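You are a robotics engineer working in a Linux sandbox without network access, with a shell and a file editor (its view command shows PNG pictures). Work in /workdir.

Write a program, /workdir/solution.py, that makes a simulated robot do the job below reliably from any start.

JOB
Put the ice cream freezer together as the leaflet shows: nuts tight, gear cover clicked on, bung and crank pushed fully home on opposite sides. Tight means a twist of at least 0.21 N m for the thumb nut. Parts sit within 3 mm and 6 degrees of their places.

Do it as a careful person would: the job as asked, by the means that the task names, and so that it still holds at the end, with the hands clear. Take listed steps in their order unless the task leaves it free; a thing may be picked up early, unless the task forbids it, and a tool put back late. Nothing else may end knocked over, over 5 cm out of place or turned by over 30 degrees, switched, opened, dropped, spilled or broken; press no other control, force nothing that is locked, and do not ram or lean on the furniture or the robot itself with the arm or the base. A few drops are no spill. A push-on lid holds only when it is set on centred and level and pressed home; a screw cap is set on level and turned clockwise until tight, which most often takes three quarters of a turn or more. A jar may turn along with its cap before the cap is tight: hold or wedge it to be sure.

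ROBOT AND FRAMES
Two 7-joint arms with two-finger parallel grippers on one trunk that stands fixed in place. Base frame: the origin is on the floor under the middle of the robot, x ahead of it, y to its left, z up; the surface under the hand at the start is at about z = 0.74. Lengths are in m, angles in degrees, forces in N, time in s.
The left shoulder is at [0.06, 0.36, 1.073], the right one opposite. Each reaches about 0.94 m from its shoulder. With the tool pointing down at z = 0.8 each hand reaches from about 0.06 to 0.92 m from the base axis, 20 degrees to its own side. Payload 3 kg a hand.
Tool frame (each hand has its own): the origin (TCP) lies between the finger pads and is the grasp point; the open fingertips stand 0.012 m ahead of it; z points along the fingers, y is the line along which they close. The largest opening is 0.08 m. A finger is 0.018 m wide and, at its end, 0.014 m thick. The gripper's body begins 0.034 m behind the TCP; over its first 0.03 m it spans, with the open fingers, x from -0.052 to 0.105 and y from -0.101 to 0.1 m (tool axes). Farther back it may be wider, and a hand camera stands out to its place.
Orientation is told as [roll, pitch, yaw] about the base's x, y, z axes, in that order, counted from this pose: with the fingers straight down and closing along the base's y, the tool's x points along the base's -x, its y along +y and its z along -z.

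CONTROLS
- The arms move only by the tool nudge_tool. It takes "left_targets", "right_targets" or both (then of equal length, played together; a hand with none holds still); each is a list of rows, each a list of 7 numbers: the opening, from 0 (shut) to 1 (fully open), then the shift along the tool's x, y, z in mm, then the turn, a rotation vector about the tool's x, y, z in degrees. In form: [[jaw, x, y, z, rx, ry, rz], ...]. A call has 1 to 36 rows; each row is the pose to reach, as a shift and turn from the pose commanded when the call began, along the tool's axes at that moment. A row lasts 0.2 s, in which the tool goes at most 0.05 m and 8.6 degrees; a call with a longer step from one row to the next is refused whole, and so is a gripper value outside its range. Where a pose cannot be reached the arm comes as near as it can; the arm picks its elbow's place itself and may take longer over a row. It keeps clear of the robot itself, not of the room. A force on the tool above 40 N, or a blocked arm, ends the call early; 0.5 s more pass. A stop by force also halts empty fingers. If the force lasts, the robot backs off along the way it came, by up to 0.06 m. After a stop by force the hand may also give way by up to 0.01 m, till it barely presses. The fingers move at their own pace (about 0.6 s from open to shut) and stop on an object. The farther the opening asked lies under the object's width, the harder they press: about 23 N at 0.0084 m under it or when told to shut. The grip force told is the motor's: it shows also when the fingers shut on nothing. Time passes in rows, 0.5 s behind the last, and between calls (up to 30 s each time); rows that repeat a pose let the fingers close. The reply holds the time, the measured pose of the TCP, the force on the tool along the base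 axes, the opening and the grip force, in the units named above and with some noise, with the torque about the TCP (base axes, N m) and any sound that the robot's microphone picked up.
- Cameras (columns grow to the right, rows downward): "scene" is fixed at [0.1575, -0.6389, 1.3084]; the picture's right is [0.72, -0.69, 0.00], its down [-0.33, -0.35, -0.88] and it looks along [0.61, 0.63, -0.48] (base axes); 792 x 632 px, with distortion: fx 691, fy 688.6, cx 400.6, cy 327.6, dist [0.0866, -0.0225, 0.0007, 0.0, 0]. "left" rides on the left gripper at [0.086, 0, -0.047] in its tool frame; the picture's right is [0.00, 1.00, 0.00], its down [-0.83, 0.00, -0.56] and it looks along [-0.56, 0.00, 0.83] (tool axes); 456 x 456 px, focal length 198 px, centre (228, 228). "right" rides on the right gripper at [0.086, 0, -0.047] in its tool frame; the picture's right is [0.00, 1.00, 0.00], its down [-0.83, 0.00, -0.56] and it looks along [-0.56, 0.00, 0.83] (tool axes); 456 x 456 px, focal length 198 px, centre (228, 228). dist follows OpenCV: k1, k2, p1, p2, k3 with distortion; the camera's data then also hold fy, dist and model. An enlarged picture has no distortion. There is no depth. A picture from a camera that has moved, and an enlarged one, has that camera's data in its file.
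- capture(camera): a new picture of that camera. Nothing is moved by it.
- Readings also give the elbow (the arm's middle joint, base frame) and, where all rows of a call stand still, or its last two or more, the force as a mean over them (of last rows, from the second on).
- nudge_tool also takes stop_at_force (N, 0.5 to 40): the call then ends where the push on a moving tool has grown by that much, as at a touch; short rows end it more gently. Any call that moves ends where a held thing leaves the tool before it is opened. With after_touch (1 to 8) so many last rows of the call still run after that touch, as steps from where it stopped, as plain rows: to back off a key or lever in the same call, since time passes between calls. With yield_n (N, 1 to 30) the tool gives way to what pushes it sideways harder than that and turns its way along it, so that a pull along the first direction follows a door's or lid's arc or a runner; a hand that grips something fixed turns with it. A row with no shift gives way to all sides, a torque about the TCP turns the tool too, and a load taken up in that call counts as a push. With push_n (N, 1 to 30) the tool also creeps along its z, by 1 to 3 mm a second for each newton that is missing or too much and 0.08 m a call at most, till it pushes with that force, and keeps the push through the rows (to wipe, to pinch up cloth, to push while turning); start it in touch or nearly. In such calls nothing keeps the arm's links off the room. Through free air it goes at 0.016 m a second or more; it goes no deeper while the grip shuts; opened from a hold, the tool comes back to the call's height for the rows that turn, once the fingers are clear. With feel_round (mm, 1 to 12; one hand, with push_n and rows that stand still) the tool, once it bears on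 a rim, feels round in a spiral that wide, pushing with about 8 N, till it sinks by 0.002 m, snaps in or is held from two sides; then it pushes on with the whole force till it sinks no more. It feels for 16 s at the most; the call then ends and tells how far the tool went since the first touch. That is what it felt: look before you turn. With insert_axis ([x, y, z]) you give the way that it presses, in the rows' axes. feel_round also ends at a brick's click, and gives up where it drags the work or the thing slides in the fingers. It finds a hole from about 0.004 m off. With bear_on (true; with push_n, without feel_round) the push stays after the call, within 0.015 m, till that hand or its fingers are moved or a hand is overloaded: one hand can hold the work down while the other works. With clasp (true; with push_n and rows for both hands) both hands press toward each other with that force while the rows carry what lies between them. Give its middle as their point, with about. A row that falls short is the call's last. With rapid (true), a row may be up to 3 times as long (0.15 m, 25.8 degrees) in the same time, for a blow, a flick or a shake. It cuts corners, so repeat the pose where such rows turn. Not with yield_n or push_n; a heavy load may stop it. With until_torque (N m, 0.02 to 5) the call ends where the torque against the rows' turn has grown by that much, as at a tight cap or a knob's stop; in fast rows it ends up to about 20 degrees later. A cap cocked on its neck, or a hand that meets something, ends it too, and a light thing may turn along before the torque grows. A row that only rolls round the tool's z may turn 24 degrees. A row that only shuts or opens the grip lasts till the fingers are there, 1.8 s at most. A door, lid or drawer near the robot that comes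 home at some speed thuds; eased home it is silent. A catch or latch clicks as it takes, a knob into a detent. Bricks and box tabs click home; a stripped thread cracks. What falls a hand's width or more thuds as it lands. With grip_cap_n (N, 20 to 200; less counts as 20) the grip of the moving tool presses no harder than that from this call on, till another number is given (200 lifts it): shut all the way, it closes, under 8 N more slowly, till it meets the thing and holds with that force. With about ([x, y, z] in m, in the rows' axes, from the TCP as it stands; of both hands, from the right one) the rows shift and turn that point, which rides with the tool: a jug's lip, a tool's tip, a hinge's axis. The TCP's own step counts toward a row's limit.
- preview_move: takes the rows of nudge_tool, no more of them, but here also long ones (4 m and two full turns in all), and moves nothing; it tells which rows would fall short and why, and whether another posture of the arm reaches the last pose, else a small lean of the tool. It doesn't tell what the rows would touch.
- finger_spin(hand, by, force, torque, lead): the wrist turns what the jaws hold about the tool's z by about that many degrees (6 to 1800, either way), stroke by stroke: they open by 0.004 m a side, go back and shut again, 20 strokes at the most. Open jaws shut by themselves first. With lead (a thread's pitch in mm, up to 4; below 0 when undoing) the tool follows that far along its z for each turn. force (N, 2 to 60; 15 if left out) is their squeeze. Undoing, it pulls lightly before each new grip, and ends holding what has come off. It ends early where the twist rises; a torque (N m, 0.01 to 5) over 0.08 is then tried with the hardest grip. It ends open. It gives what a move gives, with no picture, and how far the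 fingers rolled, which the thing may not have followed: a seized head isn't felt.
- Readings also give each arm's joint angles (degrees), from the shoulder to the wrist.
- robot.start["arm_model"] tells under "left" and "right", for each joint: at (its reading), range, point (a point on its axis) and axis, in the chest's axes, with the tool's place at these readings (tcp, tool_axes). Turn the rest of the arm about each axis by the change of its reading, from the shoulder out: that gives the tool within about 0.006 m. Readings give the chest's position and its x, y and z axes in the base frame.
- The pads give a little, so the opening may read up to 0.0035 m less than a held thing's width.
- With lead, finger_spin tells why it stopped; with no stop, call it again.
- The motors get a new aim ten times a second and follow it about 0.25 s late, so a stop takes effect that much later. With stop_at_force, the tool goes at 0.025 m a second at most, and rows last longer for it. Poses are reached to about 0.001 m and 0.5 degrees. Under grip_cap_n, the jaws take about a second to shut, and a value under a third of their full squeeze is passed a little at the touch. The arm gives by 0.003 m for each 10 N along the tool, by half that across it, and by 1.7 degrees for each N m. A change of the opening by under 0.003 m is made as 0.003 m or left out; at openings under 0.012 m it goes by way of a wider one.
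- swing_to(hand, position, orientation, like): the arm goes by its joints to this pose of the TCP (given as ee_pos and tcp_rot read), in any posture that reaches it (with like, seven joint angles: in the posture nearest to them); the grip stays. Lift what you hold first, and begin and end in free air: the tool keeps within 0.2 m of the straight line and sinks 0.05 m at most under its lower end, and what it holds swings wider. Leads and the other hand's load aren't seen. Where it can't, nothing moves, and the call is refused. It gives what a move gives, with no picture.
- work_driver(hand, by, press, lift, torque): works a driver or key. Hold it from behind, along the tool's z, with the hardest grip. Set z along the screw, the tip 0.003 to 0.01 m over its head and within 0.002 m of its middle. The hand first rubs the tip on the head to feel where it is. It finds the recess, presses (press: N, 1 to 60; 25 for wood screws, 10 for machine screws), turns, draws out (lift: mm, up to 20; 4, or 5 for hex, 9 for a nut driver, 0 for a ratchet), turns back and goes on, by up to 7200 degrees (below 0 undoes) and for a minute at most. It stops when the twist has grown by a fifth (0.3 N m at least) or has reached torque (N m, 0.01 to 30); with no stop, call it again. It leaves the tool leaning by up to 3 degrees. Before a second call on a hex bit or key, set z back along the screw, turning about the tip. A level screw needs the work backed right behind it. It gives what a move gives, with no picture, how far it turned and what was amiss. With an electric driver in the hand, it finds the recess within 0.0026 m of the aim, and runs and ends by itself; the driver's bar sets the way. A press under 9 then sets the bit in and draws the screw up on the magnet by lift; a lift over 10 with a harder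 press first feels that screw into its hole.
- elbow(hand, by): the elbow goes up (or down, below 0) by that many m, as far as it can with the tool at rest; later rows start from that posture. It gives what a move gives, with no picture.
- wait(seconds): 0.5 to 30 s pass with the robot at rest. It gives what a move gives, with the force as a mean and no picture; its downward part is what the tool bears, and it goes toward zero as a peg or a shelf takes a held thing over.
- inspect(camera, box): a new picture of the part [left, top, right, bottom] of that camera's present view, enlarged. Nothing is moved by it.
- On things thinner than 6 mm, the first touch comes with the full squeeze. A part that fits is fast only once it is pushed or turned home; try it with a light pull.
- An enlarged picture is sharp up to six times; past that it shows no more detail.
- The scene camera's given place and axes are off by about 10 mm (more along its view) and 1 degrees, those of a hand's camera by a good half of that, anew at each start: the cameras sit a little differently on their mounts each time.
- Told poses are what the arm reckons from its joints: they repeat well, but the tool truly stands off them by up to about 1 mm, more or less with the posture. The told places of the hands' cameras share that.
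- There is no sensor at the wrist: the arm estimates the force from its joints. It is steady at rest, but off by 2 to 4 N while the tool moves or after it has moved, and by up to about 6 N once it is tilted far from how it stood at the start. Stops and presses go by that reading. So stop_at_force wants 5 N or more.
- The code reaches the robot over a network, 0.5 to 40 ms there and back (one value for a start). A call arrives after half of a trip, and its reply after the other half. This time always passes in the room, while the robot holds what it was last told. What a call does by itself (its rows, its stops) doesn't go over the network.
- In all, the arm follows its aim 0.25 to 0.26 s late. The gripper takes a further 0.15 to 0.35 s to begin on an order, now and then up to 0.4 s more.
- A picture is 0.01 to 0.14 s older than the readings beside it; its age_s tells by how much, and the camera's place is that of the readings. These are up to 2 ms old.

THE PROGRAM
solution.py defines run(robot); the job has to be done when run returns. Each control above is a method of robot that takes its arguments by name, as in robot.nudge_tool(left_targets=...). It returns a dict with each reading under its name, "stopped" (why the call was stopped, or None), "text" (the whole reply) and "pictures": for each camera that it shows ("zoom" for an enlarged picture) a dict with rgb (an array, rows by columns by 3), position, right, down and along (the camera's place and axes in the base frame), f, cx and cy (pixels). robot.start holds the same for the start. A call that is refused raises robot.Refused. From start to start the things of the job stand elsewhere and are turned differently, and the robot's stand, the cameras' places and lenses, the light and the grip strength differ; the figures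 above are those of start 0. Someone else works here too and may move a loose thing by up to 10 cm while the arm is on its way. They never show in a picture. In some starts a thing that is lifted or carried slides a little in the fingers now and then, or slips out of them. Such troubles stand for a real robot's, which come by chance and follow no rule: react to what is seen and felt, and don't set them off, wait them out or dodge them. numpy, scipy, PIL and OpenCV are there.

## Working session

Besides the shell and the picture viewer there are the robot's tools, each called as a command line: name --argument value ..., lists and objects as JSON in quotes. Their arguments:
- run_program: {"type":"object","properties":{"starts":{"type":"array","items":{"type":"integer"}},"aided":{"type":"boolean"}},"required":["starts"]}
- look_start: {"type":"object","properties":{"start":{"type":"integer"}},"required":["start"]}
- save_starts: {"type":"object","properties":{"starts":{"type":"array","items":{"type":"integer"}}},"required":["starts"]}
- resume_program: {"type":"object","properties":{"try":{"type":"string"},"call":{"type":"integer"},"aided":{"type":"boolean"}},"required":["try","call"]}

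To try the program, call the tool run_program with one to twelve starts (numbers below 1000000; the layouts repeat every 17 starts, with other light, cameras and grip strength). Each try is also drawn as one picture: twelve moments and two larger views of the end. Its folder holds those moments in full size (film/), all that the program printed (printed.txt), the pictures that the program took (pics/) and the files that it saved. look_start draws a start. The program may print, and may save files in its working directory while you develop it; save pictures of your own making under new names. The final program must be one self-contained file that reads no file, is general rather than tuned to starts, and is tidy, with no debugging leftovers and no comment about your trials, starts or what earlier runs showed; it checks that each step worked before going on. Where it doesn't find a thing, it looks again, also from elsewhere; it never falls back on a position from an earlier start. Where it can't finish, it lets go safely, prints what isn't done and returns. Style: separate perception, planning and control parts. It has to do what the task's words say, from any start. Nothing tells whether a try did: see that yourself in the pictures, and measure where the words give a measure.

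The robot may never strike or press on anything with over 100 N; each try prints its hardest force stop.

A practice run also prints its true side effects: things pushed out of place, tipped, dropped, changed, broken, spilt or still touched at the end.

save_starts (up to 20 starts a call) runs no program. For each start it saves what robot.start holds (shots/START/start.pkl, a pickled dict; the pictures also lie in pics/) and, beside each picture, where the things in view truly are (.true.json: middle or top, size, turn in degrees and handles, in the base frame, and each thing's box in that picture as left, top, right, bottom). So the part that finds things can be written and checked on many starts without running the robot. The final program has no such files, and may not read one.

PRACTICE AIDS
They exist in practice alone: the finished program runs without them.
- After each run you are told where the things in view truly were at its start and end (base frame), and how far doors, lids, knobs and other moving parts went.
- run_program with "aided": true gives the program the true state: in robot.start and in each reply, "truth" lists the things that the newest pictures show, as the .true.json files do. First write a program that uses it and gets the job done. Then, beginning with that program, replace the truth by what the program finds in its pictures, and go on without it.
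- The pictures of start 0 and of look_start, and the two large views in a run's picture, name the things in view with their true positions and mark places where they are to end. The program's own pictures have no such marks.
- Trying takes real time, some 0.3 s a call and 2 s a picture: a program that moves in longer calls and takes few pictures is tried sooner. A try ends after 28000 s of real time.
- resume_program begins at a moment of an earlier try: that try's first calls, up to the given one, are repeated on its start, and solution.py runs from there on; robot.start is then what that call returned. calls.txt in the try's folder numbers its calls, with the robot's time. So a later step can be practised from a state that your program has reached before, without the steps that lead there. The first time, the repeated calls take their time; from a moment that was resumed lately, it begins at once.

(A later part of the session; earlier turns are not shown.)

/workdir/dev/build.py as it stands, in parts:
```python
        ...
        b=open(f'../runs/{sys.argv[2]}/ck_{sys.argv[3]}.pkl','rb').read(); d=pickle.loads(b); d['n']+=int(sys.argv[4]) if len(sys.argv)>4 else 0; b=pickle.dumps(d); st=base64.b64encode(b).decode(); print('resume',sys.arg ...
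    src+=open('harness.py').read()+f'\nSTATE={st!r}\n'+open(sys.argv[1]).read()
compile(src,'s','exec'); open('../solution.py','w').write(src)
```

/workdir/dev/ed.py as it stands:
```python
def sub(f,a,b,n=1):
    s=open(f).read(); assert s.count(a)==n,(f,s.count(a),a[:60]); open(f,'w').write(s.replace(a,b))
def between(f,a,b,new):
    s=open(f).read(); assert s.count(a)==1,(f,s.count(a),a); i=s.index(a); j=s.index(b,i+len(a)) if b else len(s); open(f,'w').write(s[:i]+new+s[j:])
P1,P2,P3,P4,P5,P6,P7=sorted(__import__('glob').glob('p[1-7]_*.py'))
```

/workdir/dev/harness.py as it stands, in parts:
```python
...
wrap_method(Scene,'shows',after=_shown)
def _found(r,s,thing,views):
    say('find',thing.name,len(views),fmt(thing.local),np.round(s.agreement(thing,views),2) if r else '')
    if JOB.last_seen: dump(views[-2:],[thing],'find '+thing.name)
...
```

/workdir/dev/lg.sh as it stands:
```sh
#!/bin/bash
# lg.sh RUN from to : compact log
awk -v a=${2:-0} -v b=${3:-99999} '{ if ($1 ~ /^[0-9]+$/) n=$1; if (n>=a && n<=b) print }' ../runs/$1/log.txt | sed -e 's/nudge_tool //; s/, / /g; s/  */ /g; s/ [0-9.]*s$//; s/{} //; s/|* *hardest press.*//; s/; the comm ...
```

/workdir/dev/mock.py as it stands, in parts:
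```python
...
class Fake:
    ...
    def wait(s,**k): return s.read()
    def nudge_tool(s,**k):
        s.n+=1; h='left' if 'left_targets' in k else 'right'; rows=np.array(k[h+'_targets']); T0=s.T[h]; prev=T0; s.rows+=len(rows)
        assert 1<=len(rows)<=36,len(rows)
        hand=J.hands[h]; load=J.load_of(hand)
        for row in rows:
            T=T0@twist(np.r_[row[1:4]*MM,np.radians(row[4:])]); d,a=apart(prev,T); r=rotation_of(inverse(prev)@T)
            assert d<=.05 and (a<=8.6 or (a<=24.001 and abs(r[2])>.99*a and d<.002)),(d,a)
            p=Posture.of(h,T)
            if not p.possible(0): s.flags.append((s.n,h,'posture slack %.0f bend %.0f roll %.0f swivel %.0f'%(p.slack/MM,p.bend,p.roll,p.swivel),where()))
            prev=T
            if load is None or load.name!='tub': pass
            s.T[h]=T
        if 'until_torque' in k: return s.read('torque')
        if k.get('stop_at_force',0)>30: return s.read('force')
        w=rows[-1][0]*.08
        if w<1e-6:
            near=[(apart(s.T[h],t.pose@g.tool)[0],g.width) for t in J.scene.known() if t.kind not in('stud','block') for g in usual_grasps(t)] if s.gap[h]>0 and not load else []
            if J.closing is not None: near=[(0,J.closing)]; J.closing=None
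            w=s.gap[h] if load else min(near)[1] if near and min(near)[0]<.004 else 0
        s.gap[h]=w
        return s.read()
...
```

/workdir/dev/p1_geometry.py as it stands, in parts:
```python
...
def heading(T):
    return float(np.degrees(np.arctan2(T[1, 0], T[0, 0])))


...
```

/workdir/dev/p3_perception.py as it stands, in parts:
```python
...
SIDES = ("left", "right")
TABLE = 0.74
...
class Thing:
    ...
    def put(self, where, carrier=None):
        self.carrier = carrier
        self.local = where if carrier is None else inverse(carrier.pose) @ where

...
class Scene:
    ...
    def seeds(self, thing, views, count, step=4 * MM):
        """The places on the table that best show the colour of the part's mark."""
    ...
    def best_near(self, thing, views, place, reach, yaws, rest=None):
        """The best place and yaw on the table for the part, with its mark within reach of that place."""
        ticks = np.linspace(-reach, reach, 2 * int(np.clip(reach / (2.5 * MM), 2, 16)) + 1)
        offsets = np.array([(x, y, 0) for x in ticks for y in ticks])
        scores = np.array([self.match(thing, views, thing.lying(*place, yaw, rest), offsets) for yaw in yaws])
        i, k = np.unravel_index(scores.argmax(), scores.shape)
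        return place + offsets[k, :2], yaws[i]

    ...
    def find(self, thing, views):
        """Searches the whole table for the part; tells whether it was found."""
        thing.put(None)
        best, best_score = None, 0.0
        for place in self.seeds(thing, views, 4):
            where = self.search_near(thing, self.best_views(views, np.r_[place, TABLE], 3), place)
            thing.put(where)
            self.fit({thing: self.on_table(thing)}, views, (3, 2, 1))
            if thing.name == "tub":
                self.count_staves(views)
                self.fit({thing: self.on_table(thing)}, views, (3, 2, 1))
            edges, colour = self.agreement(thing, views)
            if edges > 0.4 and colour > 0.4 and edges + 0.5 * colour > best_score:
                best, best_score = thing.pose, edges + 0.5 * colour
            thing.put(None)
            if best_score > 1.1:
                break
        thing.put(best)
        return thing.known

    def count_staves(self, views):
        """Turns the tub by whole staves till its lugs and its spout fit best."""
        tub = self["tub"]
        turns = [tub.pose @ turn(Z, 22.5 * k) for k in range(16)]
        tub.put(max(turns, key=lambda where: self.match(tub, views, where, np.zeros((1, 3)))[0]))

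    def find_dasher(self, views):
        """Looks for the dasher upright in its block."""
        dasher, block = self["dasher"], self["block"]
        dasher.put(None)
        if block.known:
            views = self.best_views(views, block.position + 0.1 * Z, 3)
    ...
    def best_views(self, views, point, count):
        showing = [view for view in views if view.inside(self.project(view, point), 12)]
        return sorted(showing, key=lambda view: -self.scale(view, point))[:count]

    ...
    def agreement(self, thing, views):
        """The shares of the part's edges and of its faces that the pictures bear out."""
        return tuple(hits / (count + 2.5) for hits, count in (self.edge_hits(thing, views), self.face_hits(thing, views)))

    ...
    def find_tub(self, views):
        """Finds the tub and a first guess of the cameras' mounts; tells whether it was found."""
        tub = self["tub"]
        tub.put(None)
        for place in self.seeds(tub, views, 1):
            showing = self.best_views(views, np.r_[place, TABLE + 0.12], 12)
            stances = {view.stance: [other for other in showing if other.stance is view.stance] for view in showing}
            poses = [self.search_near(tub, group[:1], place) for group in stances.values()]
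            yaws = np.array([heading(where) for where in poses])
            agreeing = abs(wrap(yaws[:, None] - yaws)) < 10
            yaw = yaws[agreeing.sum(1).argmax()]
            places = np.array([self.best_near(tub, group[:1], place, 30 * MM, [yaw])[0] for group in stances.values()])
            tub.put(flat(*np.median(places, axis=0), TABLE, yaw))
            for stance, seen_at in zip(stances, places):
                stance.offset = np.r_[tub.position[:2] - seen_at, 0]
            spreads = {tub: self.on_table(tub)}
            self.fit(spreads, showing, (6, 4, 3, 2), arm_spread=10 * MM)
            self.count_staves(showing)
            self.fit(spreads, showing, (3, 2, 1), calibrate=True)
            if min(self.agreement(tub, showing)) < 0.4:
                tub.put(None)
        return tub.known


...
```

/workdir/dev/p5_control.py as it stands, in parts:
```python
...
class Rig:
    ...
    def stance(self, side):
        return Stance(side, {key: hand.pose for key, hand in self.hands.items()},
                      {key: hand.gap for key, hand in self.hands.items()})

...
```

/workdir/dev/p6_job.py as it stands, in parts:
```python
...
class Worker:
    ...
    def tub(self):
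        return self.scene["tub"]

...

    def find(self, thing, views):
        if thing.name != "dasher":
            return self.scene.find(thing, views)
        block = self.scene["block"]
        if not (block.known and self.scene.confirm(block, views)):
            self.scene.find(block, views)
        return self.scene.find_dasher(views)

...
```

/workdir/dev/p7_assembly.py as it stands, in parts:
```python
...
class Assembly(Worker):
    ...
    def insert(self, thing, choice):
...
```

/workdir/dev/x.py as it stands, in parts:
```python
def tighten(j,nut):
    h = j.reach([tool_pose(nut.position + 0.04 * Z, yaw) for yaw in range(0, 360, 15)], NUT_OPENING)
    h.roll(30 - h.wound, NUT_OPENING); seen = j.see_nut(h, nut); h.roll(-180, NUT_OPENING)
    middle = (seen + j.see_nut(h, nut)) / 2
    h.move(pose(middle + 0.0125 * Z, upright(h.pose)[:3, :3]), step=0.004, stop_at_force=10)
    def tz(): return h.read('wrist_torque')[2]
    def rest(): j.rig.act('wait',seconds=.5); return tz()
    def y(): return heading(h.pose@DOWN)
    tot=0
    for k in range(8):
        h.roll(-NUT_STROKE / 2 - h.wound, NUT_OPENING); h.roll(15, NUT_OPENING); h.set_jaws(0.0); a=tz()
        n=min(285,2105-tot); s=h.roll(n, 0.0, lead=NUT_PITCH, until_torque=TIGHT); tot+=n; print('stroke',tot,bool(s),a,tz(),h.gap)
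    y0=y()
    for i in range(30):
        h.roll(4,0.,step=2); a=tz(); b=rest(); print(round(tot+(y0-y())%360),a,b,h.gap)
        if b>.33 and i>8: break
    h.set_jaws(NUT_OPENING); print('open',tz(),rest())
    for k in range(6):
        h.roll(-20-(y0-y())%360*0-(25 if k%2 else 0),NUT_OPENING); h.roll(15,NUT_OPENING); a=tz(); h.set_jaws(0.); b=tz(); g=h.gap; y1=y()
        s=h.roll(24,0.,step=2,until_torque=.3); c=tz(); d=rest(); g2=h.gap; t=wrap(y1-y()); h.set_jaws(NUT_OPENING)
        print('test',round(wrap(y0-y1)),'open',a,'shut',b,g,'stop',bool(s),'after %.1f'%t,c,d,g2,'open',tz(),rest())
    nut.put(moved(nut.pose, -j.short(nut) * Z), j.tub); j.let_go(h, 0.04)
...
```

```bash
cd /workdir/dev; export OMP_NUM_THREADS=1; python3 - <<'E'
from ed import *
sub(P3,'''    def find(self, thing, views):
        """Searches the whole table for the part; tells whether it was found."""
        thing.put(None)
        best, best_score = None, 0.0
        for place in self.seeds(thing, views, 4):
''','''    def find(self, thing, views, last_seen=None):
        """Searches the whole table for the part, first round where it was last seen; tells whether it was found."""
        thing.put(None)
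        best, best_score, places = None, 0.0, self.seeds(thing, views, 4)
        if last_seen is not None:
            showing = self.best_views(views, last_seen[:3, 3], 3)
            places.insert(0, self.best_near(thing, showing, last_seen[:2, 3], 0.11, [heading(last_seen)])[0])
        for place in places:
''')
sub(P3,'''            if best_score > 1.1:
''','''            if best_score > 1.0:
''')
sub(P3,'''        tub = self["tub"]
        tub.put(None)
        for place in self.seeds(tub, views, 1):
            showing = self.best_views(views, np.r_[place, TABLE + 0.12], 12)
''','''        tub = self["tub"]
        tub.put(None)
        for place in self.seeds(tub, views, 3):
            self.mounts = {side: np.zeros(6) for side in SIDES}
            for view in views:
                view.stance.offset = np.zeros(3)
            if not (showing := self.best_views(views, np.r_[place, TABLE + 0.12], 12)):
                continue
''')
sub(P3,'''            if min(self.agreement(tub, showing)) < 0.4:
                tub.put(None)
        return tub.known
''','''            if min(self.agreement(tub, showing)) >= 0.4:
                return True
            tub.put(None)
        return False
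''')
sub(P6,'''        if thing.name != "dasher":
            return self.scene.find(thing, views)
''','''        if thing.name != "dasher":
            return self.scene.find(thing, views, self.last_seen.get(thing))
''')
sub(P7,"middle + 0.0125 * Z","middle + 0.016 * Z")
sub('harness.py','def _found(r,s,thing,views):','def _found(r,s,thing,views,*a):')
E
grep -n "def nut_shape" -A16 p2_parts.py; grep -n "def hand_shape" -A30 p2_parts.py;  grep -n "def stud_shape" -A10 p2_parts.py; grep -n "def frame_shape" -A30 p2_parts.py
```

```text
144:def nut_shape():
145-    s = Shape()
146-    s.lathe([(3.2, 0), (8.1, 0), (8.1, 5), (12.9, 5), (13.7, 6), (13.7, 14), (13, 15), (3.2, 15), (3.2, 0)], "brass")
147-    for radius, z, count in ((13.1, 15, 32), (3.2, 15, 24), (12.9, 5, 24), (8.1, 5, 16), (8.1, 0, 16), (3.9, 0, 16)):
148-        s.ring(radius, z, count)
149-    return s
150-
151-
152-def gear_shape():
153-    s = Shape()
154-    s.lathe([(0, 2), (4.4, 2), (5.9, 0), (28.5, 0), (28.5, 2), (19.2, 6.6), (0, 6.6)], "brass")
155-    s.box((-9.6, -9.6, 6), (9.6, 9.6, 22), "brass")
156-    s.loop(square(9.6, 22), 7)
157-    s.loop(square(3.85, 22), 6)
158-    s.loop(square(3.85, 2), 4)
159-    for radius, z, count in ((19.2, 6.6, 24), (28, 1.5, 24), (25.9, 0, 24), (5.9, 0, 16)):
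160-        s.ring(radius, z, count)
203:def hand_shape(gap, whole=True):
204-    """A hand in its tool frame, with the fingers this far apart."""
205-    s = Shape()
206-    half = gap / MM / 2
207-    for side in (turn(Z, 0), turn(Z, 180)):
208-        s.box((-9, half, -8), (9, half + 14, 12), "finger", side)
209-        s.box((-10, half + 4, -20), (10, half + 21, -8), "finger", side)
210-        s.box((-11, half + 4, -34), (11, half + 27, -20), "finger", side)
211-    s.box((-22, -103, -110), (22, 104, -34), "body")
212-    if whole:
213-        s.box((-32, -80, -108), (32, 80, -44), "body")
214-        s.box((-53, -25, -81), (-30, 25, -42), "body")
215-        s.box((72, -15, -83), (112, 15, -46), "body")
216-        s.box((25, -6, -98), (80, 6, -70), "body")
217-        s.box((-32, -95, -152), (32, 100, -108), "body")
218-        s.lathe([(0, -290), (47, -290), (47, -105), (0, -105)], "body")
219-    return s
47:def stud_shape():
48-    s = Shape()
49-    s.lathe([(3, LUG_TOP), (3, STUD_TOP - 1), (2.2, STUD_TOP), (0, STUD_TOP)], "mirror")
50-    s.outline((2.9, LUG_TOP + 1), (2.9, STUD_TOP - 1), 20)
51-    s.ring(2.2, STUD_TOP, 16)
52-    return s
53-
54-
55-def bung_shape():
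56-    s = Shape()
57-    peg = shift(z=10 * MM) @ ALONG_X
120:def frame_shape():
121-    s = Shape()
122-    plate, end, top = FRAME_PLATE, SOCKET_END, 30
123-    s.lathe([(5.6, 0), (37, 0), (37, 21.2), (32.9, 21.2), (32.9, plate), (5.6, plate), (5.6, 0)], "green")
124-    for radius, z, count in ((37, 21.2, 40), (32.9, 21.2, 40), (32.9, plate, 30), (5.6, plate, 20), (37, 0, 30)):
125-        s.ring(radius, z, count)
126-    for k in (1, -1):
127-        s.box((-14, min(k * 35, k * 118), 0), (14, max(k * 35, k * 118), plate), "green")
128-        for z in (0, plate):
129-            s.line((-14, k * 118, z), (14, k * 118, z), 6)
130-            for j in (14, -14):
131-                s.line((j, k * 38, z), (j, k * 118, z), 12)
132-        s.ring(3.6, plate, 14, shift(y=k * STUD_SPAN * MM))
133-        s.line((40.4, k * 9, top), (end, k * 9, top), 12)
134-        s.line((38, k * 11, 0), (end, k * 11, 0), 12)
135-        s.line((end, k * 9, plate), (end, k * 9, top), 5)
136-    s.loop([(end, j, SOCKET_HEIGHT + k) for j, k, _ in square(6, 0)], 4)
137-    s.box((36, -11, 0), (end, 11, top - 2), "green")
138-    s.box((40.4, -9, 12), (end, 9, top), "green")
139-    for x in (40.4, end):
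140-        s.line((x, -9, top), (x, 9, top), 6)
141-    return s
142-
143-
144-def nut_shape():
145-    s = Shape()
146-    s.lathe([(3.2, 0), (8.1, 0), (8.1, 5), (12.9, 5), (13.7, 6), (13.7, 14), (13, 15), (3.2, 15), (3.2, 0)], "brass")
147-    for radius, z, count in ((13.1, 15, 32), (3.2, 15, 24), (12.9, 5, 24), (8.1, 5, 16), (8.1, 0, 16), (3.9, 0, 16)):
148-        s.ring(radius, z, count)
149-    return s
150-
```

```bash
cd /workdir/runs; cat 03*/log.txt | grep -E "^[0-9]+ " | sed -E 's/.* t [0-9.]+ //; s/stops so far.*//; s/[0-9.]+s$//; s/heard.*//; s/\(.OTHER.*//; s/[0-9.]+/N/g' | sort | uniq -c | sort -rn | head -20; cd ../dev; ./lg.sh 036_start52 355 380 260
```

```text
   5142    
    393  hardest press of base, trunk or arm so far: N N | 
    277  
     85   
     52 stopped in row N (left hand): FORCE; the commanded pose now lies on the row's line, as far along as the tool got   
     32 stopped in row N (right hand): FORCE; the commanded pose now lies on the row's line, as far along as the tool got   
     20 stopped in row N (right hand): the torque grew by the amount asked   
     20 stopped in row N (right hand): FORCE; the commanded pose now lies on the row's line, as far along as the tool got 
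     18 stopped in row N (left hand): the torque grew by the amount asked   
     17  the left forearm leant on something, up to N N | hardest press of base, trunk or arm so far: N N | 
     10 stopped in row N (right hand): the force on the tool passed its limit at N N (the readings are from after the stop) 
      9 stopped in row N (left hand): the arm was blocked (forearm on something outside) the left forearm leant on something, up to N N | hardest press of base, trunk or arm so far: N N | 
      7 stopped in row N (left hand): FORCE; the commanded pose now lies on the row's line, as far along as the tool got 
      4 stopped in row N (left hand): the held thing left the tool   
      3 stopped in row N (left hand): FORCE; the commanded pose now lies on the row's line, as far along as the tool got  
      2 stopped in row N (right hand): the torque grew by the amount asked 
      2 stopped in row N (right hand): FORCE; the commanded pose now lies on the row's line, as far along as the tool got hardest press of base, trunk or arm so far: N N | 
      2 stopped in row N (left hand): the torque grew by the amount asked hardest press of base, trunk or arm so far: N N | 
      2 stopped in row N (left hand): it sank and bears again, or is held from two sides the left tool went since the first touch: [N, N, -N] | 
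      2 stopped in row N (left hand): FORCE; the commanded pose now lies on the row's line, as far along as the tool got hardest press of base, trunk or arm so far: N N | 
355 right 2 [0.0 0.0 0.0 0.0 0.0 0.0 0.0] -> [0.7449 -0.0191 0.9428] [0.0 0.0 -170.0] F [1.8 1.2 0.8] gap 0.0255 27 t 701.5
356 right 14 [0.0 0.0 0.0 0.8 0.0 0.0 285.0] {'until_torque': 0.28} -> [0.7457 -0.0209 0.9415] [-0.1 -0.1 -95.1] F [-1.2 -2.4 1.9] gap 0.0255 27 t 706.1
357 right 15 [0.4 0.0 0.0 -0.0 0.0 0.0 -299.2] -> [0.7449 -0.0183 0.9417] [0.1 0.0 -155.1] F [0.8 0.9 -0.7] gap 0.0365 0 t 710.4
358 right 3 [0.4 0.0 0.0 0.0 0.0 0.0 15.0] -> [0.7448 -0.0188 0.9414] [0.0 0.0 -170.8] F [0.4 0.5 0.7] gap 0.0365 0 t 711.8
359 right 2 [0.0 0.0 0.0 0.0 0.0 0.0 0.0] -> [0.7451 -0.0193 0.9415] [0.0 0.0 -170.8] F [2.1 -0.4 0.7] gap 0.0271 27 t 713.1
360 right 14 [0.0 0.0 0.0 0.8 0.0 0.0 285.0] {'until_torque': 0.28} -> [0.7459 -0.021 0.9409] [0.0 -0.1 -96.2] F [5.8 -3.9 1.0] gap 0.0255 27 t 716.9
361 right 6 [0.4 0.0 0.0 -0.0 0.0 0.0 -90.0] -> [0.7443 -0.0182 0.9409] [-0.1 -0.1 -5.0] F [0.5 0.2 -0.1] gap 0.0365 0 t 719.7
362 right 4 [0.0 0.0 0.0 0.0 0.0 0.0 7.0] -> [0.7445 -0.0186 0.9409] [-0.1 -0.1 -12.7] F [1.1 0.6 -1.3] gap 0.0255 26 t 721.4
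363 right 4 [0.0 0.0 0.0 0.0 0.0 0.0 7.0] -> [0.7446 -0.0184 0.9409] [-0.1 -0.1 -19.8] F [2.0 0.9 0.3] gap 0.0255 27 t 722.8
364 right 4 [0.0 0.0 0.0 0.0 0.0 0.0 7.0] -> [0.7447 -0.0182 0.9408] [-0.1 0.0 -26.5] F [-0.8 1.9 -0.6] gap 0.0255 27 t 724.1
365 right 4 [0.0 0.0 0.0 0.0 0.0 0.0 7.0] -> [0.7448 -0.0181 0.9408] [0.0 0.1 -33.7] F [-0.9 3.3 0.2] gap 0.0255 27 t 725.4
366 right 4 [0.0 0.0 0.0 0.0 0.0 0.0 7.0] -> [0.7447 -0.0186 0.9408] [0.0 0.1 -40.7] F [1.4 5.2 0.4] gap 0.0255 27 t 726.8
367 right 4 [0.0 0.0 0.0 0.0 0.0 0.0 7.0] -> [0.7448 -0.0186 0.9408] [0.0 0.1 -47.5] F [-0.5 0.8 0.9] gap 0.0255 28 t 728.1
368 right 4 [0.0 0.0 0.0 0.0 0.0 0.0 7.0] -> [0.7448 -0.0186 0.9408] [0.1 0.1 -54.7] F [1.7 1.2 0.6] gap 0.0255 28 t 729.4
369 right 4 [0.0 0.0 0.0 0.0 0.0 0.0 7.0] -> [0.7449 -0.0186 0.9409] [0.0 0.0 -61.5] F [-0.5 0.0 -0.4] gap 0.0255 27 t 730.8
370 right 4 [0.0 0.0 0.0 0.0 0.0 0.0 7.0] -> [0.745 -0.0186 0.9409] [0.0 0.1 -68.6] F [1.6 0.9 0.2] gap 0.0255 26 t 732.1
371 right 4 [0.0 0.0 0.0 0.0 0.0 0.0 7.0] -> [0.7452 -0.0186 0.9409] [0.0 0.1 -75.7] F [0.7 0.1 0.2] gap 0.0255 27 t 733.4
## [371] holds_fast False
372 right 14 [0.4 0.0 0.0 -0.0 0.0 0.0 -281.6] -> [0.7447 -0.0181 0.9411] [0.1 0.1 -153.6] F [1.6 1.5 -0.6] gap 0.0365 0 t 737.0
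373 right 3 [0.4 0.0 0.0 0.0 0.0 0.0 15.0] -> [0.7451 -0.0189 0.9412] [0.0 0.0 -169.1] F [0.4 1.9 -0.3] gap 0.0365 0 t 738.1
374 right 2 [0.0 0.0 0.0 0.0 0.0 0.0 0.0] -> [0.7458 -0.0194 0.9411] [-0.1 0.1 -169.2] F [2.1 0.8 -1.4] gap 0.0253 26 t 739.4
375 right 14 [0.0 0.0 0.0 0.8 0.0 0.0 285.0] {'until_torque': 0.28} -> [0.745 -0.0189 0.9412] [-0.1 0.0 164.2] F [1.3 -0.6 0.9] gap 0.0253 27 t 740.9 stopped in row 4 (right hand): the torque grew by the amount asked
376 right 4 [0.0 0.0 0.0 0.0 0.0 0.0 7.0] -> [0.7449 -0.0194 0.9411] [-0.1 0.0 157.5] F [3.4 1.2 -0.4] gap 0.0253 27 t 742.2
377 right 4 [0.0 0.0 0.0 0.0 0.0 0.0 7.0] -> [0.745 -0.0198 0.9408] [0.0 0.0 150.1] F [-1.9 -1.8 0.7] gap 0.0253 27 t 743.7
378 right 4 [0.0 0.0 0.0 0.0 0.0 0.0 7.0] -> [0.7454 -0.0195 0.9408] [-0.1 0.0 143.5] F [1.3 -0.1 -1.8] gap 0.0253 27 t 745.0
379 right 4 [0.0 0.0 0.0 0.0 0.0 0.0 7.0] -> [0.737 -0.0092 0.9511] [-1.7 -12.8 138.5] F [3.1 -3.1 -7.3] gap 0.0257 28 t 746.6 stopped in row 4 (right hand): the force on the tool passed its limit at 112 N (the readings are from after the stop) stops so far: 1
380 right 4 [0.0 0.0 0.0 0.0 0.0 0.0 7.0] -> [0.7364 -0.0069 0.9528] [-0.9 -12.3 131.8] F [2.3 -1.9 -6.3] gap 0.0253 27 t 748.0 stops so far: 1 the hardest at 112 N
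```

```bash
cd /workdir/runs; grep -H "passed its limit" 0[23]*/log.txt | sed -E 's/nudge_tool //; s/\(the readings.*//; s/stopped in row/row/; s/the force on the tool passed its limit//; s/, / /g' | cut -c1-250
```

```text
031_start39/log.txt:283 right 4 [0.0 0.0 0.0 0.0 0.0 0.0 7.0] {} -> [0.7479 -0.0278 0.9426] [-0.2 0.2 124.5] F [0.5 -1.2 1.0] gap 0.0254 32 t 471.2 row 4 (right hand):  at 40 N 
032_start44/log.txt:277 right 10 [0.0 -43.8 168.9 203.1 0.9 -0.8 31.9] {} -> [0.665 -0.0704 0.8883] [-3.3 -0.8 119.5] F [-2.3 -1.4 5.0] gap 0.0271 24 t 457.8 row 7 (right hand):  at 94 N 
032_start44/log.txt:280 right 6 [0.0 5.8 96.5 106.1 -3.4 0.3 14.8] {} -> [0.6461 -0.0845 0.8694] [-4.9 -1.3 114.3] F [-0.4 0.3 3.0] gap 0.0271 24 t 461.6 row 4 (right hand):  at 88 N 
032_start44/log.txt:308 right 11 [0.0 33.9 -190.1 197.4 0.4 -0.5 -77.2] {} -> [0.7004 -0.0545 0.9218] [2.4 -0.6 -19.1] F [0.2 2.1 0.3] gap 0.0257 24 t 514.2 row 6 (right hand):  at 40 N 
032_start44/log.txt:310 right 7 [0.0 86.0 -102.6 140.5 1.7 1.7 -49.3] {} -> [0.6685 -0.0788 0.8902] [6.8 -1.6 -2.4] F [0.2 1.4 4.7] gap 0.0257 24 t 517.2 row 5 (right hand):  at 57 N 
032_start44/log.txt:312 right 6 [0.0 80.0 -56.0 104.3 6.1 3.5 -32.3] {} -> [0.6644 -0.0858 0.8865] [9.1 -1.9 0.7] F [-0.9 1.0 4.2] gap 0.0257 24 t 519.8 row 3 (right hand):  at 40 N 
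032_start44/log.txt:314 right 6 [0.0 78.3 -48.4 100.3 8.2 4.0 -29.2] {} -> [0.6567 -0.0937 0.8824] [10.7 -2.6 5.5] F [-1.8 0.4 4.8] gap 0.0257 24 t 522.4 row 3 (right hand):  at 44 N 
032_start44/log.txt:316 right 5 [0.0 73.2 -37.2 96.5 9.9 4.6 -24.4] {} -> [0.65 -0.0993 0.8771] [11.9 -3.4 9.5] F [0.3 2.7 0.2] gap 0.0257 24 t 525.1 row 3 (right hand):  at 59 N 
032_start44/log.txt:318 right 5 [0.0 68.8 -29.1 92.2 11.4 5.3 -20.2] {} -> [0.6339 -0.1066 0.8587] [13.0 -4.4 17.1] F [-1.1 2.5 3.3] gap 0.0254 24 t 527.9 row 4 (right hand):  at 43 N 
036_start52/log.txt:379 right 4 [0.0 0.0 0.0 0.0 0.0 0.0 7.0] {} -> [0.737 -0.0092 0.9511] [-1.7 -12.8 138.5] F [3.1 -3.1 -7.3] gap 0.0257 28 t 746.6 row 4 (right hand):  at 112 N 
```

```bash
cd /workdir/dev; ./lg.sh 031_start39 270 300 200; echo; ./lg.sh 033_start51 225 290 170 | cut -c1-170 | tail -62
```

```text
270 right 15 [0.4 0.0 0.0 -0.0 0.0 0.0 -300.2] -> [0.7466 -0.0254 0.9433] [-0.3 0.0 -154.0] F [-0.5 0.9 0.2] gap 0.0365 0 t 435.0
271 right 3 [0.0 0.0 0.0 0.0 0.0 0.0 15.0] -> [0.7467 -0.0257 0.9432] [-0.3 -0.1 -169.1] F [-1.0 1.0 -3.6] gap 0.0269 32 t 437.2
272 right 14 [0.0 0.0 0.0 0.8 0.0 0.0 285.0] {'until_torque': 0.28} -> [0.7463 -0.0255 0.9424] [0.2 0.2 -94.1] F [-1.7 2.0 -0.5] gap 0.0269 32 t 440.9
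273 right 15 [0.4 0.0 0.0 -0.0 0.0 0.0 -299.7] -> [0.7472 -0.0257 0.943] [-0.2 0.2 -154.4] F [-0.8 0.6 -1.0] gap 0.036 0 t 445.6
274 right 3 [0.0 0.0 0.0 0.0 0.0 0.0 15.0] -> [0.7472 -0.0258 0.9429] [-0.1 0.1 -169.5] F [-0.5 1.7 0.3] gap 0.0269 31 t 447.1
275 right 14 [0.0 0.0 0.0 0.8 0.0 0.0 285.0] {'until_torque': 0.28} -> [0.7468 -0.0254 0.9419] [0.0 0.3 -94.5] F [0.6 1.7 0.7] gap 0.0269 32 t 451.1
276 right 15 [0.4 0.0 0.0 -0.0 0.0 0.0 -300.2] -> [0.7469 -0.0257 0.9421] [-0.1 0.2 -154.1] F [-0.8 0.9 0.5] gap 0.036 0 t 455.6
277 right 3 [0.0 0.0 0.0 0.0 0.0 0.0 15.0] -> [0.747 -0.0259 0.9421] [-0.1 0.2 -169.1] F [1.5 0.6 -1.0] gap 0.0254 32 t 457.1
278 right 14 [0.0 0.0 0.0 0.8 0.0 0.0 285.0] {'until_torque': 0.28} -> [0.7466 -0.0258 0.9413] [0.1 0.2 -94.2] F [0.1 0.6 -0.1] gap 0.0254 32 t 461.2
279 right 15 [0.4 0.0 0.0 -0.0 0.0 0.0 -299.9] -> [0.7467 -0.025 0.9413] [0.0 0.1 -154.0] F [-1.2 1.7 -0.3] gap 0.0355 0 t 465.1
280 right 3 [0.0 0.0 0.0 0.0 0.0 0.0 15.0] -> [0.7472 -0.0259 0.9411] [0.0 0.1 -169.3] F [0.7 0.4 -0.5] gap 0.0269 32 t 466.6
281 right 14 [0.0 0.0 0.0 0.8 0.0 0.0 285.0] {'until_torque': 0.28} -> [0.7467 -0.0268 0.9412] [-0.1 0.1 138.1] F [1.0 0.8 1.8] gap 0.0269 32 t 468.3 stopped in row 5 (right hand): the torque grew by 
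282 right 4 [0.0 0.0 0.0 0.0 0.0 0.0 7.0] -> [0.7467 -0.0268 0.9412] [-0.1 0.0 131.3] F [2.1 0.2 -2.7] gap 0.0269 32 t 469.6
283 right 4 [0.0 0.0 0.0 0.0 0.0 0.0 7.0] -> [0.7479 -0.0278 0.9426] [-0.2 0.2 124.5] F [0.5 -1.2 1.0] gap 0.0254 32 t 471.2 stopped in row 4 (right hand): the force on the tool passed its limit at 40
284 right 4 [0.0 0.0 0.0 0.0 0.0 0.0 7.0] -> [0.7481 -0.0277 0.9426] [-0.2 0.1 117.8] F [1.9 -0.8 2.8] gap 0.0254 32 t 472.5 stops so far: 1 the hardest at 40 N
285 right 4 [0.0 0.0 0.0 0.0 0.0 0.0 7.0] -> [0.7481 -0.0277 0.9426] [-0.4 0.2 110.9] F [4.5 0.6 2.6] gap 0.0254 32 t 473.8 stops so far: 1 the hardest at 40 N
286 right 4 [0.0 0.0 0.0 0.0 0.0 0.0 7.0] -> [0.7479 -0.0281 0.9426] [-0.3 -0.1 103.9] F [4.8 1.1 2.5] gap 0.0254 32 t 475.1 stops so far: 1 the hardest at 40 N
287 right 4 [0.0 0.0 0.0 0.0 0.0 0.0 7.0] -> [0.7481 -0.0281 0.9425] [-0.4 -0.1 97.0] F [2.5 0.9 0.9] gap 0.0254 32 t 476.4 stops so far: 1 the hardest at 40 N
288 right 4 [0.0 0.0 0.0 0.0 0.0 0.0 7.0] -> [0.7483 -0.028 0.9425] [-0.2 -0.1 89.8] F [3.4 1.0 2.1] gap 0.0254 32 t 477.8 stops so far: 1 the hardest at 40 N
289 right 4 [0.0 0.0 0.0 0.0 0.0 0.0 7.0] -> [0.7483 -0.0281 0.9425] [-0.2 -0.1 82.9] F [3.5 -0.8 0.2] gap 0.0254 33 t 479.1 stops so far: 1 the hardest at 40 N
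290 right 4 [0.0 0.0 0.0 0.0 0.0 0.0 7.0] -> [0.7483 -0.0282 0.9426] [-0.2 0.0 75.8] F [5.3 -1.7 0.0] gap 0.0254 32 t 480.4 stops so far: 1 the hardest at 40 N
## [290] twists [0.17 0.09 0.15 0.15 0.12 0.06 0.16 0.12 0.13] False
291 right 8 [0.4 0.0 0.0 -0.0 0.0 0.0 -138.4] -> [0.747 -0.0276 0.9413] [-0.1 0.0 -145.5] F [-0.5 1.3 -0.2] gap 0.0355 0 t 483.7 stops so far: 1 the hardest at 40 N
292 right 3 [0.0 0.0 0.0 0.0 0.0 0.0 15.0] -> [0.7475 -0.029 0.9411] [0.0 0.0 -160.7] F [1.9 -3.5 -1.4] gap 0.0254 32 t 485.2 stops so far: 1 the hardest at 40 N
293 right 14 [0.0 0.0 0.0 0.8 0.0 0.0 285.0] {'until_torque': 0.28} -> [0.7472 -0.0277 0.9412] [0.1 -0.1 -24.3] F [0.4 -0.1 0.6] gap 0.0266 32 t 488.7 stopped in row 13 (right hand): the torque grew b
294 right 4 [0.0 0.0 0.0 0.0 0.0 0.0 7.0] -> [0.7473 -0.0276 0.9413] [0.1 -0.2 -31.0] F [-0.1 0.0 -1.1] gap 0.0257 32 t 490.0 stops so far: 1 the hardest at 40 N
295 right 4 [0.0 0.0 0.0 0.0 0.0 0.0 7.0] -> [0.747 -0.0273 0.9413] [0.1 -0.2 -37.0] F [-1.6 0.4 0.3] gap 0.0259 32 t 491.3 stops so far: 1 the hardest at 40 N
296 right 4 [0.0 0.0 0.0 0.0 0.0 0.0 7.0] -> [0.7474 -0.0277 0.9413] [0.1 -0.2 -44.4] F [-0.9 -1.0 0.8] gap 0.0269 32 t 492.6 stops so far: 1 the hardest at 40 N
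297 right 4 [0.0 0.0 0.0 0.0 0.0 0.0 7.0] -> [0.7473 -0.0277 0.9413] [0.1 -0.2 -51.3] F [-0.2 1.5 0.9] gap 0.0274 32 t 493.9 stops so far: 1 the hardest at 40 N
298 right 4 [0.0 0.0 0.0 0.0 0.0 0.0 7.0] -> [0.7474 -0.0279 0.9414] [0.1 -0.1 -58.4] F [0.2 0.1 -0.1] gap 0.0274 32 t 495.3 stops so far: 1 the hardest at 40 N
299 right 4 [0.0 0.0 0.0 0.0 0.0 0.0 7.0] -> [0.7473 -0.0275 0.9414] [0.1 -0.1 -65.9] F [0.0 2.3 0.0] gap 0.0269 32 t 496.6 stops so far: 1 the hardest at 40 N
300 right 4 [0.0 0.0 0.0 0.0 0.0 0.0 7.0] -> [0.7475 -0.0279 0.9415] [0.1 -0.1 -73.1] F [1.7 0.5 -1.2] gap 0.0262 32 t 497.9 stops so far: 1 the hardest at 40 N

233 right 3 [0.0 0.1 0.1 -10.0 0.0 0.0 0.0] -> [0.6083 -0.1392 0.7635] [0.4 0.4 120.0] F [-1.1 0.7 -0.3] gap 0.0272 27 t 437.6
234 right 3 [0.0 0.1 0.1 -20.0 0.0 0.0 0.0] -> [0.6079 -0.1397 0.7829] [0.4 0.4 120.0] F [-2.1 1.2 -0.2] gap 0.0272 27 t 438.7
# agree first nut [0.96 0.95] right [-0.1 -0. 13.3] rot [-179.9 -0. -60. ] v78
236 right 13 [0.0 -34.6 -178.5 -194.2 0.5 -0.2 -16.3] -> [0.7456 -0.018 0.9765] [-0.1 0.2 136.5] F [-2.5 1.0 -1.4] gap 0.0272 27 t 442.4
237 right 1 [0.0 0.4 0.4 0.9 -0.0 -0.0 0.2] {'stop_at_force': 10} -> [0.7454 -0.0184 0.9764] [-0.1 0.2 136.5] F [-2.3 1.2 -1.4] gap 0.0272 27 t 443.1
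# agree first nut [0.98 0.96] right [-0.3 -0.1 13.3] rot [179.9 -0.1 -60. ] v79
# agree tub [0.88 0.85] [670.4 52.5 739.7] rot [ 0.2 -0.1 -133.6] v81
# agree first stud [0.96 0. ] tub [ 0.1 104.1 0. ] rot [0. 0. 0.] v83
240 right 1 [0.0 1.0 0.5 1.1 -0.0 -0.0 0.1] {'stop_at_force': 10} -> [0.7456 -0.0198 0.9746] [-0.1 0.2 136.5] F [-3.0 1.7 -0.8] gap 0.0272 27 t 444.2
241 right 3 [0.0 -0.1 -0.3 13.3 -0.0 -0.0 0.1] {'stop_at_force': 10} -> [0.7458 -0.0197 0.9615] [-0.2 0.2 136.0] F [-1.9 -0.2 0.2] gap 0.0272 27 t 445.4
# agree first nut [0.97 0.97] right [-0.5 0. 13.2] rot [-180. -0.3 -60. ] v85
# agree tub [0.88 0.81] [670.7 52.3 739.9] rot [ 0.3 -0.1 -133.5] v87
# agree first stud [0.95 0. ] tub [ 0.1 104.1 0.1] rot [0. 0. 0.] v89
244 right 1 [0.0 0.4 -0.4 -0.1 -0.0 0.3 -0.5] {'stop_at_force': 10} -> [0.7466 -0.019 0.9605] [-0.1 0.2 136.5] F [-2.7 0.7 -0.1] gap 0.0272 27 t 446.5
245 right 15 [0.0 0.3 0.8 21.9 0.1 0.3 0.0] {'stop_at_force': 15.0} -> [0.746 -0.0195 0.9464] [-0.4 0.5 136.5] F [-2.8 2.9 12.5] gap 0.0257 26 t 450.0
## [245] release first nut [ 0. -0.5 4.8] rot [ 0.1 -0.2 150. ]
246 right 2 [0.5 0.0 0.0 0.0 0.0 0.0 0.0] -> [0.746 -0.0194 0.9463] [-0.3 0.5 136.5] F [-1.6 1.1 1.4] gap 0.0406 0 t 451.8
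247 right 2 [0.5 0.1 -0.1 -15.0 0.0 0.0 0.0] -> [0.7462 -0.0207 0.9541] [-0.3 0.5 136.5] F [-1.9 0.4 0.6] gap 0.0406 0 t 452.7
248 right 2 [0.5 0.2 -0.1 -25.0 0.0 0.0 0.0] -> [0.7462 -0.0206 0.9792] [-0.3 0.5 136.5] F [-1.2 0.0 -0.3] gap 0.0406 0 t 453.7
249 right 1 [0.4 -1.3 -0.7 6.0 -0.3 -0.5 1.5] {'stop_at_force': 15} -> [0.7456 -0.0183 0.974] [0.1 0.0 135.1] F [-2.5 0.8 0.3] gap 0.0355 0 t 455.1
250 right 7 [0.4 0.0 0.0 0.0 0.0 0.0 98.3] -> [0.7458 -0.0192 0.9738] [-0.2 0.0 36.3] F [-2.2 -2.9 -0.4] gap 0.0355 0 t 457.0
# agree first nut [0.96 0.95] tub [ -0.5 104.2 193.3] rot [ 0.1 -0.2 150. ] v91
252 right 10 [0.4 0.0 0.0 -0.0 0.0 0.0 -180.0] -> [0.7453 -0.0187 0.9728] [0.3 0.0 -142.8] F [-1.5 0.0 0.5] gap 0.0355 0 t 459.6
# agree first nut [0.96 0.94] tub [ 0.5 103.8 193.4] rot [ 0.1 -0.2 150. ] v92
254 right 7 [0.4 0.4 -0.0 26.6 0.3 -0.0 0.0] {'stop_at_force': 10} -> [0.7461 -0.0185 0.9466] [-0.2 0.1 -143.3] F [-2.7 -0.5 1.1] gap 0.0355 0 t 461.7
255 right 3 [0.4 0.0 0.0 -0.0 0.0 0.0 -4.0] -> [0.746 -0.0183 0.9464] [-0.2 0.0 -139.2] F [-3.1 0.2 1.6] gap 0.0355 0 t 462.8
256 right 3 [0.0 0.0 0.0 0.0 0.0 0.0 15.0] -> [0.746 -0.0183 0.9464] [-0.2 0.0 -154.2] F [-2.6 1.0 0.6] gap 0.0262 27 t 464.3
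257 right 14 [0.0 0.0 0.0 0.8 0.0 0.0 285.0] {'until_torque': 0.28} -> [0.7459 -0.0182 0.9454] [0.1 0.1 -79.4] F [-2.1 0.8 0.3] gap 0.0257 27 t 469.7
258 right 14 [0.4 0.0 0.0 -0.0 0.0 0.0 -285.4] -> [0.7464 -0.0183 0.9458] [0.0 0.0 -153.7] F [-1.8 0.2 0.6] gap 0.0355 0 t 473.3
259 right 3 [0.0 0.0 0.0 0.0 0.0 0.0 15.0] -> [0.7464 -0.0187 0.9458] [0.0 0.0 -168.9] F [-1.6 -0.8 1.6] gap 0.0272 27 t 474.9
260 right 14 [0.0 0.0 0.0 0.8 0.0 0.0 285.0] {'until_torque': 0.28} -> [0.7459 -0.0184 0.945] [-0.1 0.1 -94.1] F [-3.0 -1.7 0.4] gap 0.0272 27 t 478.2
261 right 15 [0.4 0.0 0.0 -0.0 0.0 0.0 -299.9] -> [0.7456 -0.0184 0.9454] [-0.1 -0.1 -153.5] F [-3.7 0.4 0.1] gap 0.0362 0 t 482.3
262 right 3 [0.0 0.0 0.0 0.0 0.0 0.0 15.0] -> [0.7464 -0.0189 0.945] [-0.1 0.0 -169.2] F [-2.9 0.6 -1.0] gap 0.0257 27 t 483.9
263 right 14 [0.0 0.0 0.0 0.8 0.0 0.0 285.0] {'until_torque': 0.28} -> [0.746 -0.0185 0.9443] [0.0 0.0 -94.2] F [-3.7 0.5 0.7] gap 0.0257 27 t 488.4
264 right 15 [0.4 0.0 0.0 -0.0 0.0 0.0 -299.7] -> [0.7455 -0.0187 0.944] [-0.1 0.0 -153.8] F [-2.2 -0.2 -0.4] gap 0.0355 0 t 492.2
265 right 3 [0.0 0.0 0.0 0.0 0.0 0.0 15.0] -> [0.7463 -0.0189 0.9448] [-0.1 0.1 -169.5] F [-2.3 1.8 -0.2] gap 0.0272 27 t 493.8
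266 right 14 [0.0 0.0 0.0 0.8 0.0 0.0 285.0] {'until_torque': 0.28} -> [0.7458 -0.019 0.944] [-0.1 0.3 -94.3] F [-0.7 0.1 -0.2] gap 0.027 27 t 497.1
267 right 15 [0.4 0.0 0.0 -0.0 0.0 0.0 -300.0] -> [0.7462 -0.0183 0.944] [0.0 -0.1 -153.9] F [-2.9 1.8 0.7] gap 0.036 0 t 501.1
268 right 3 [0.0 0.0 0.0 0.0 0.0 0.0 15.0] -> [0.7466 -0.0188 0.9437] [0.1 -0.1 -169.2] F [-0.5 -2.3 0.9] gap 0.0272 26 t 502.8
269 right 14 [0.0 0.0 0.0 0.8 0.0 0.0 285.0] {'until_torque': 0.28} -> [0.7464 -0.0184 0.9429] [-0.1 0.3 -94.3] F [0.4 0.7 0.4] gap 0.0272 27 t 506.7
270 right 15 [0.4 0.0 0.0 -0.0 0.0 0.0 -299.9] -> [0.7463 -0.0185 0.9428] [-0.2 -0.1 -154.0] F [-3.7 1.4 0.6] gap 0.0362 0 t 510.9
271 right 3 [0.0 0.0 0.0 0.0 0.0 0.0 15.0] -> [0.7464 -0.0189 0.9426] [-0.1 -0.1 -169.4] F [-2.0 -2.2 -0.8] gap 0.0257 27 t 512.2
272 right 14 [0.0 0.0 0.0 0.8 0.0 0.0 285.0] {'until_torque': 0.28} -> [0.7461 -0.019 0.9419] [0.0 0.1 -94.5] F [-2.0 0.4 1.0] gap 0.0257 27 t 516.3
273 right 15 [0.4 0.0 0.0 -0.0 0.0 0.0 -300.1] -> [0.746 -0.0182 0.9428] [-0.3 -0.1 -153.6] F [-4.2 0.6 2.3] gap 0.0355 0 t 520.3
274 right 3 [0.0 0.0 0.0 0.0 0.0 0.0 15.0] -> [0.7465 -0.0191 0.9415] [-0.2 -0.1 -169.3] F [-3.2 1.1 0.5] gap 0.027 27 t 521.8
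275 right 14 [0.0 0.0 0.0 0.8 0.0 0.0 285.0] {'until_torque': 0.28} -> [0.7458 -0.0188 0.941] [-0.1 0.2 -94.4] F [-4.6 1.2 0.8] gap 0.027 27 t 525.9
276 right 15 [0.4 0.0 0.0 -0.0 0.0 0.0 -300.2] -> [0.7466 -0.0182 0.9415] [-0.1 0.1 -153.8] F [-3.5 0.5 -0.5] gap 0.036 0 t 529.9
277 right 3 [0.0 0.0 0.0 0.0 0.0 0.0 15.0] -> [0.7458 -0.0189 0.9408] [0.0 0.0 -169.2] F [-4.4 0.7 0.1] gap 0.0274 27 t 531.4
278 right 14 [0.0 0.0 0.0 0.8 0.0 0.0 285.0] {'until_torque': 0.28} -> [0.7462 -0.0189 0.9408] [0.0 -0.1 123.0] F [-2.0 0.4 -0.3] gap 0.0265 27 t 533.2 stopped in row 7 (
279 right 4 [0.0 0.0 0.0 0.0 0.0 0.0 7.0] -> [0.7461 -0.0184 0.9408] [0.0 -0.2 116.5] F [-0.5 1.5 0.5] gap 0.0257 27 t 534.5
280 right 4 [0.0 0.0 0.0 0.0 0.0 0.0 7.0] -> [0.7463 -0.0186 0.9408] [0.0 -0.2 110.1] F [-0.2 1.1 -0.3] gap 0.0264 27 t 535.8
281 right 4 [0.0 0.0 0.0 0.0 0.0 0.0 7.0] -> [0.746 -0.0192 0.941] [0.0 -0.2 102.9] F [-0.6 0.1 -0.6] gap 0.027 27 t 537.2
282 right 4 [0.0 0.0 0.0 0.0 0.0 0.0 7.0] -> [0.7457 -0.0179 0.9408] [0.0 -0.2 95.7] F [-1.7 3.0 1.4] gap 0.0274 27 t 538.5
283 right 4 [0.0 0.0 0.0 0.0 0.0 0.0 7.0] -> [0.746 -0.0191 0.9409] [0.0 -0.2 88.6] F [-4.5 -0.5 0.5] gap 0.0274 27 t 539.8
284 right 4 [0.0 0.0 0.0 0.0 0.0 0.0 7.0] -> [0.7461 -0.0188 0.9409] [0.0 -0.3 81.1] F [-3.4 0.1 0.4] gap 0.0269 26 t 541.2
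285 right 4 [0.0 0.0 0.0 0.0 0.0 0.0 7.0] -> [0.7461 -0.0191 0.9409] [0.0 -0.2 73.8] F [-0.8 -1.1 0.2] gap 0.026 27 t 542.6
286 right 4 [0.0 0.0 0.0 0.0 0.0 0.0 7.0] -> [0.7462 -0.0184 0.941] [0.0 -0.2 68.1] F [-2.4 1.0 -1.0] gap 0.0257 27 t 544.0
287 right 4 [0.0 0.0 0.0 0.0 0.0 0.0 7.0] -> [0.7458 -0.0189 0.9409] [0.0 -0.2 60.9] F [-3.4 0.0 -0.1] gap 0.0265 27 t 545.4
288 right 4 [0.0 0.0 0.0 0.0 0.0 0.0 7.0] -> [0.746 -0.019 0.9409] [0.0 -0.2 53.8] F [-3.5 -0.1 0.0] gap 0.0272 26 t 546.7
## [288] twists [-0.13 0.28 0.18 0.19 0.16 -0.1 -0.22 0.4 0.28 0.18] True
289 right 2 [0.5 0.0 0.0 0.0 0.0 0.0 0.0] -> [0.746 -0.019 0.9409] [0.0 -0.2 53.3] F [-4.5 0.1 -0.1] gap 0.0401 0 t 548.1
290 right 2 [0.5 -0.1 0.0 -15.0 0.0 0.0 0.0] -> [0.7461 -0.0188 0.9563] [0.0 -0.2 53.3] F [-3.3 1.6 0.2] gap 0.0401 0 t 549.0
```

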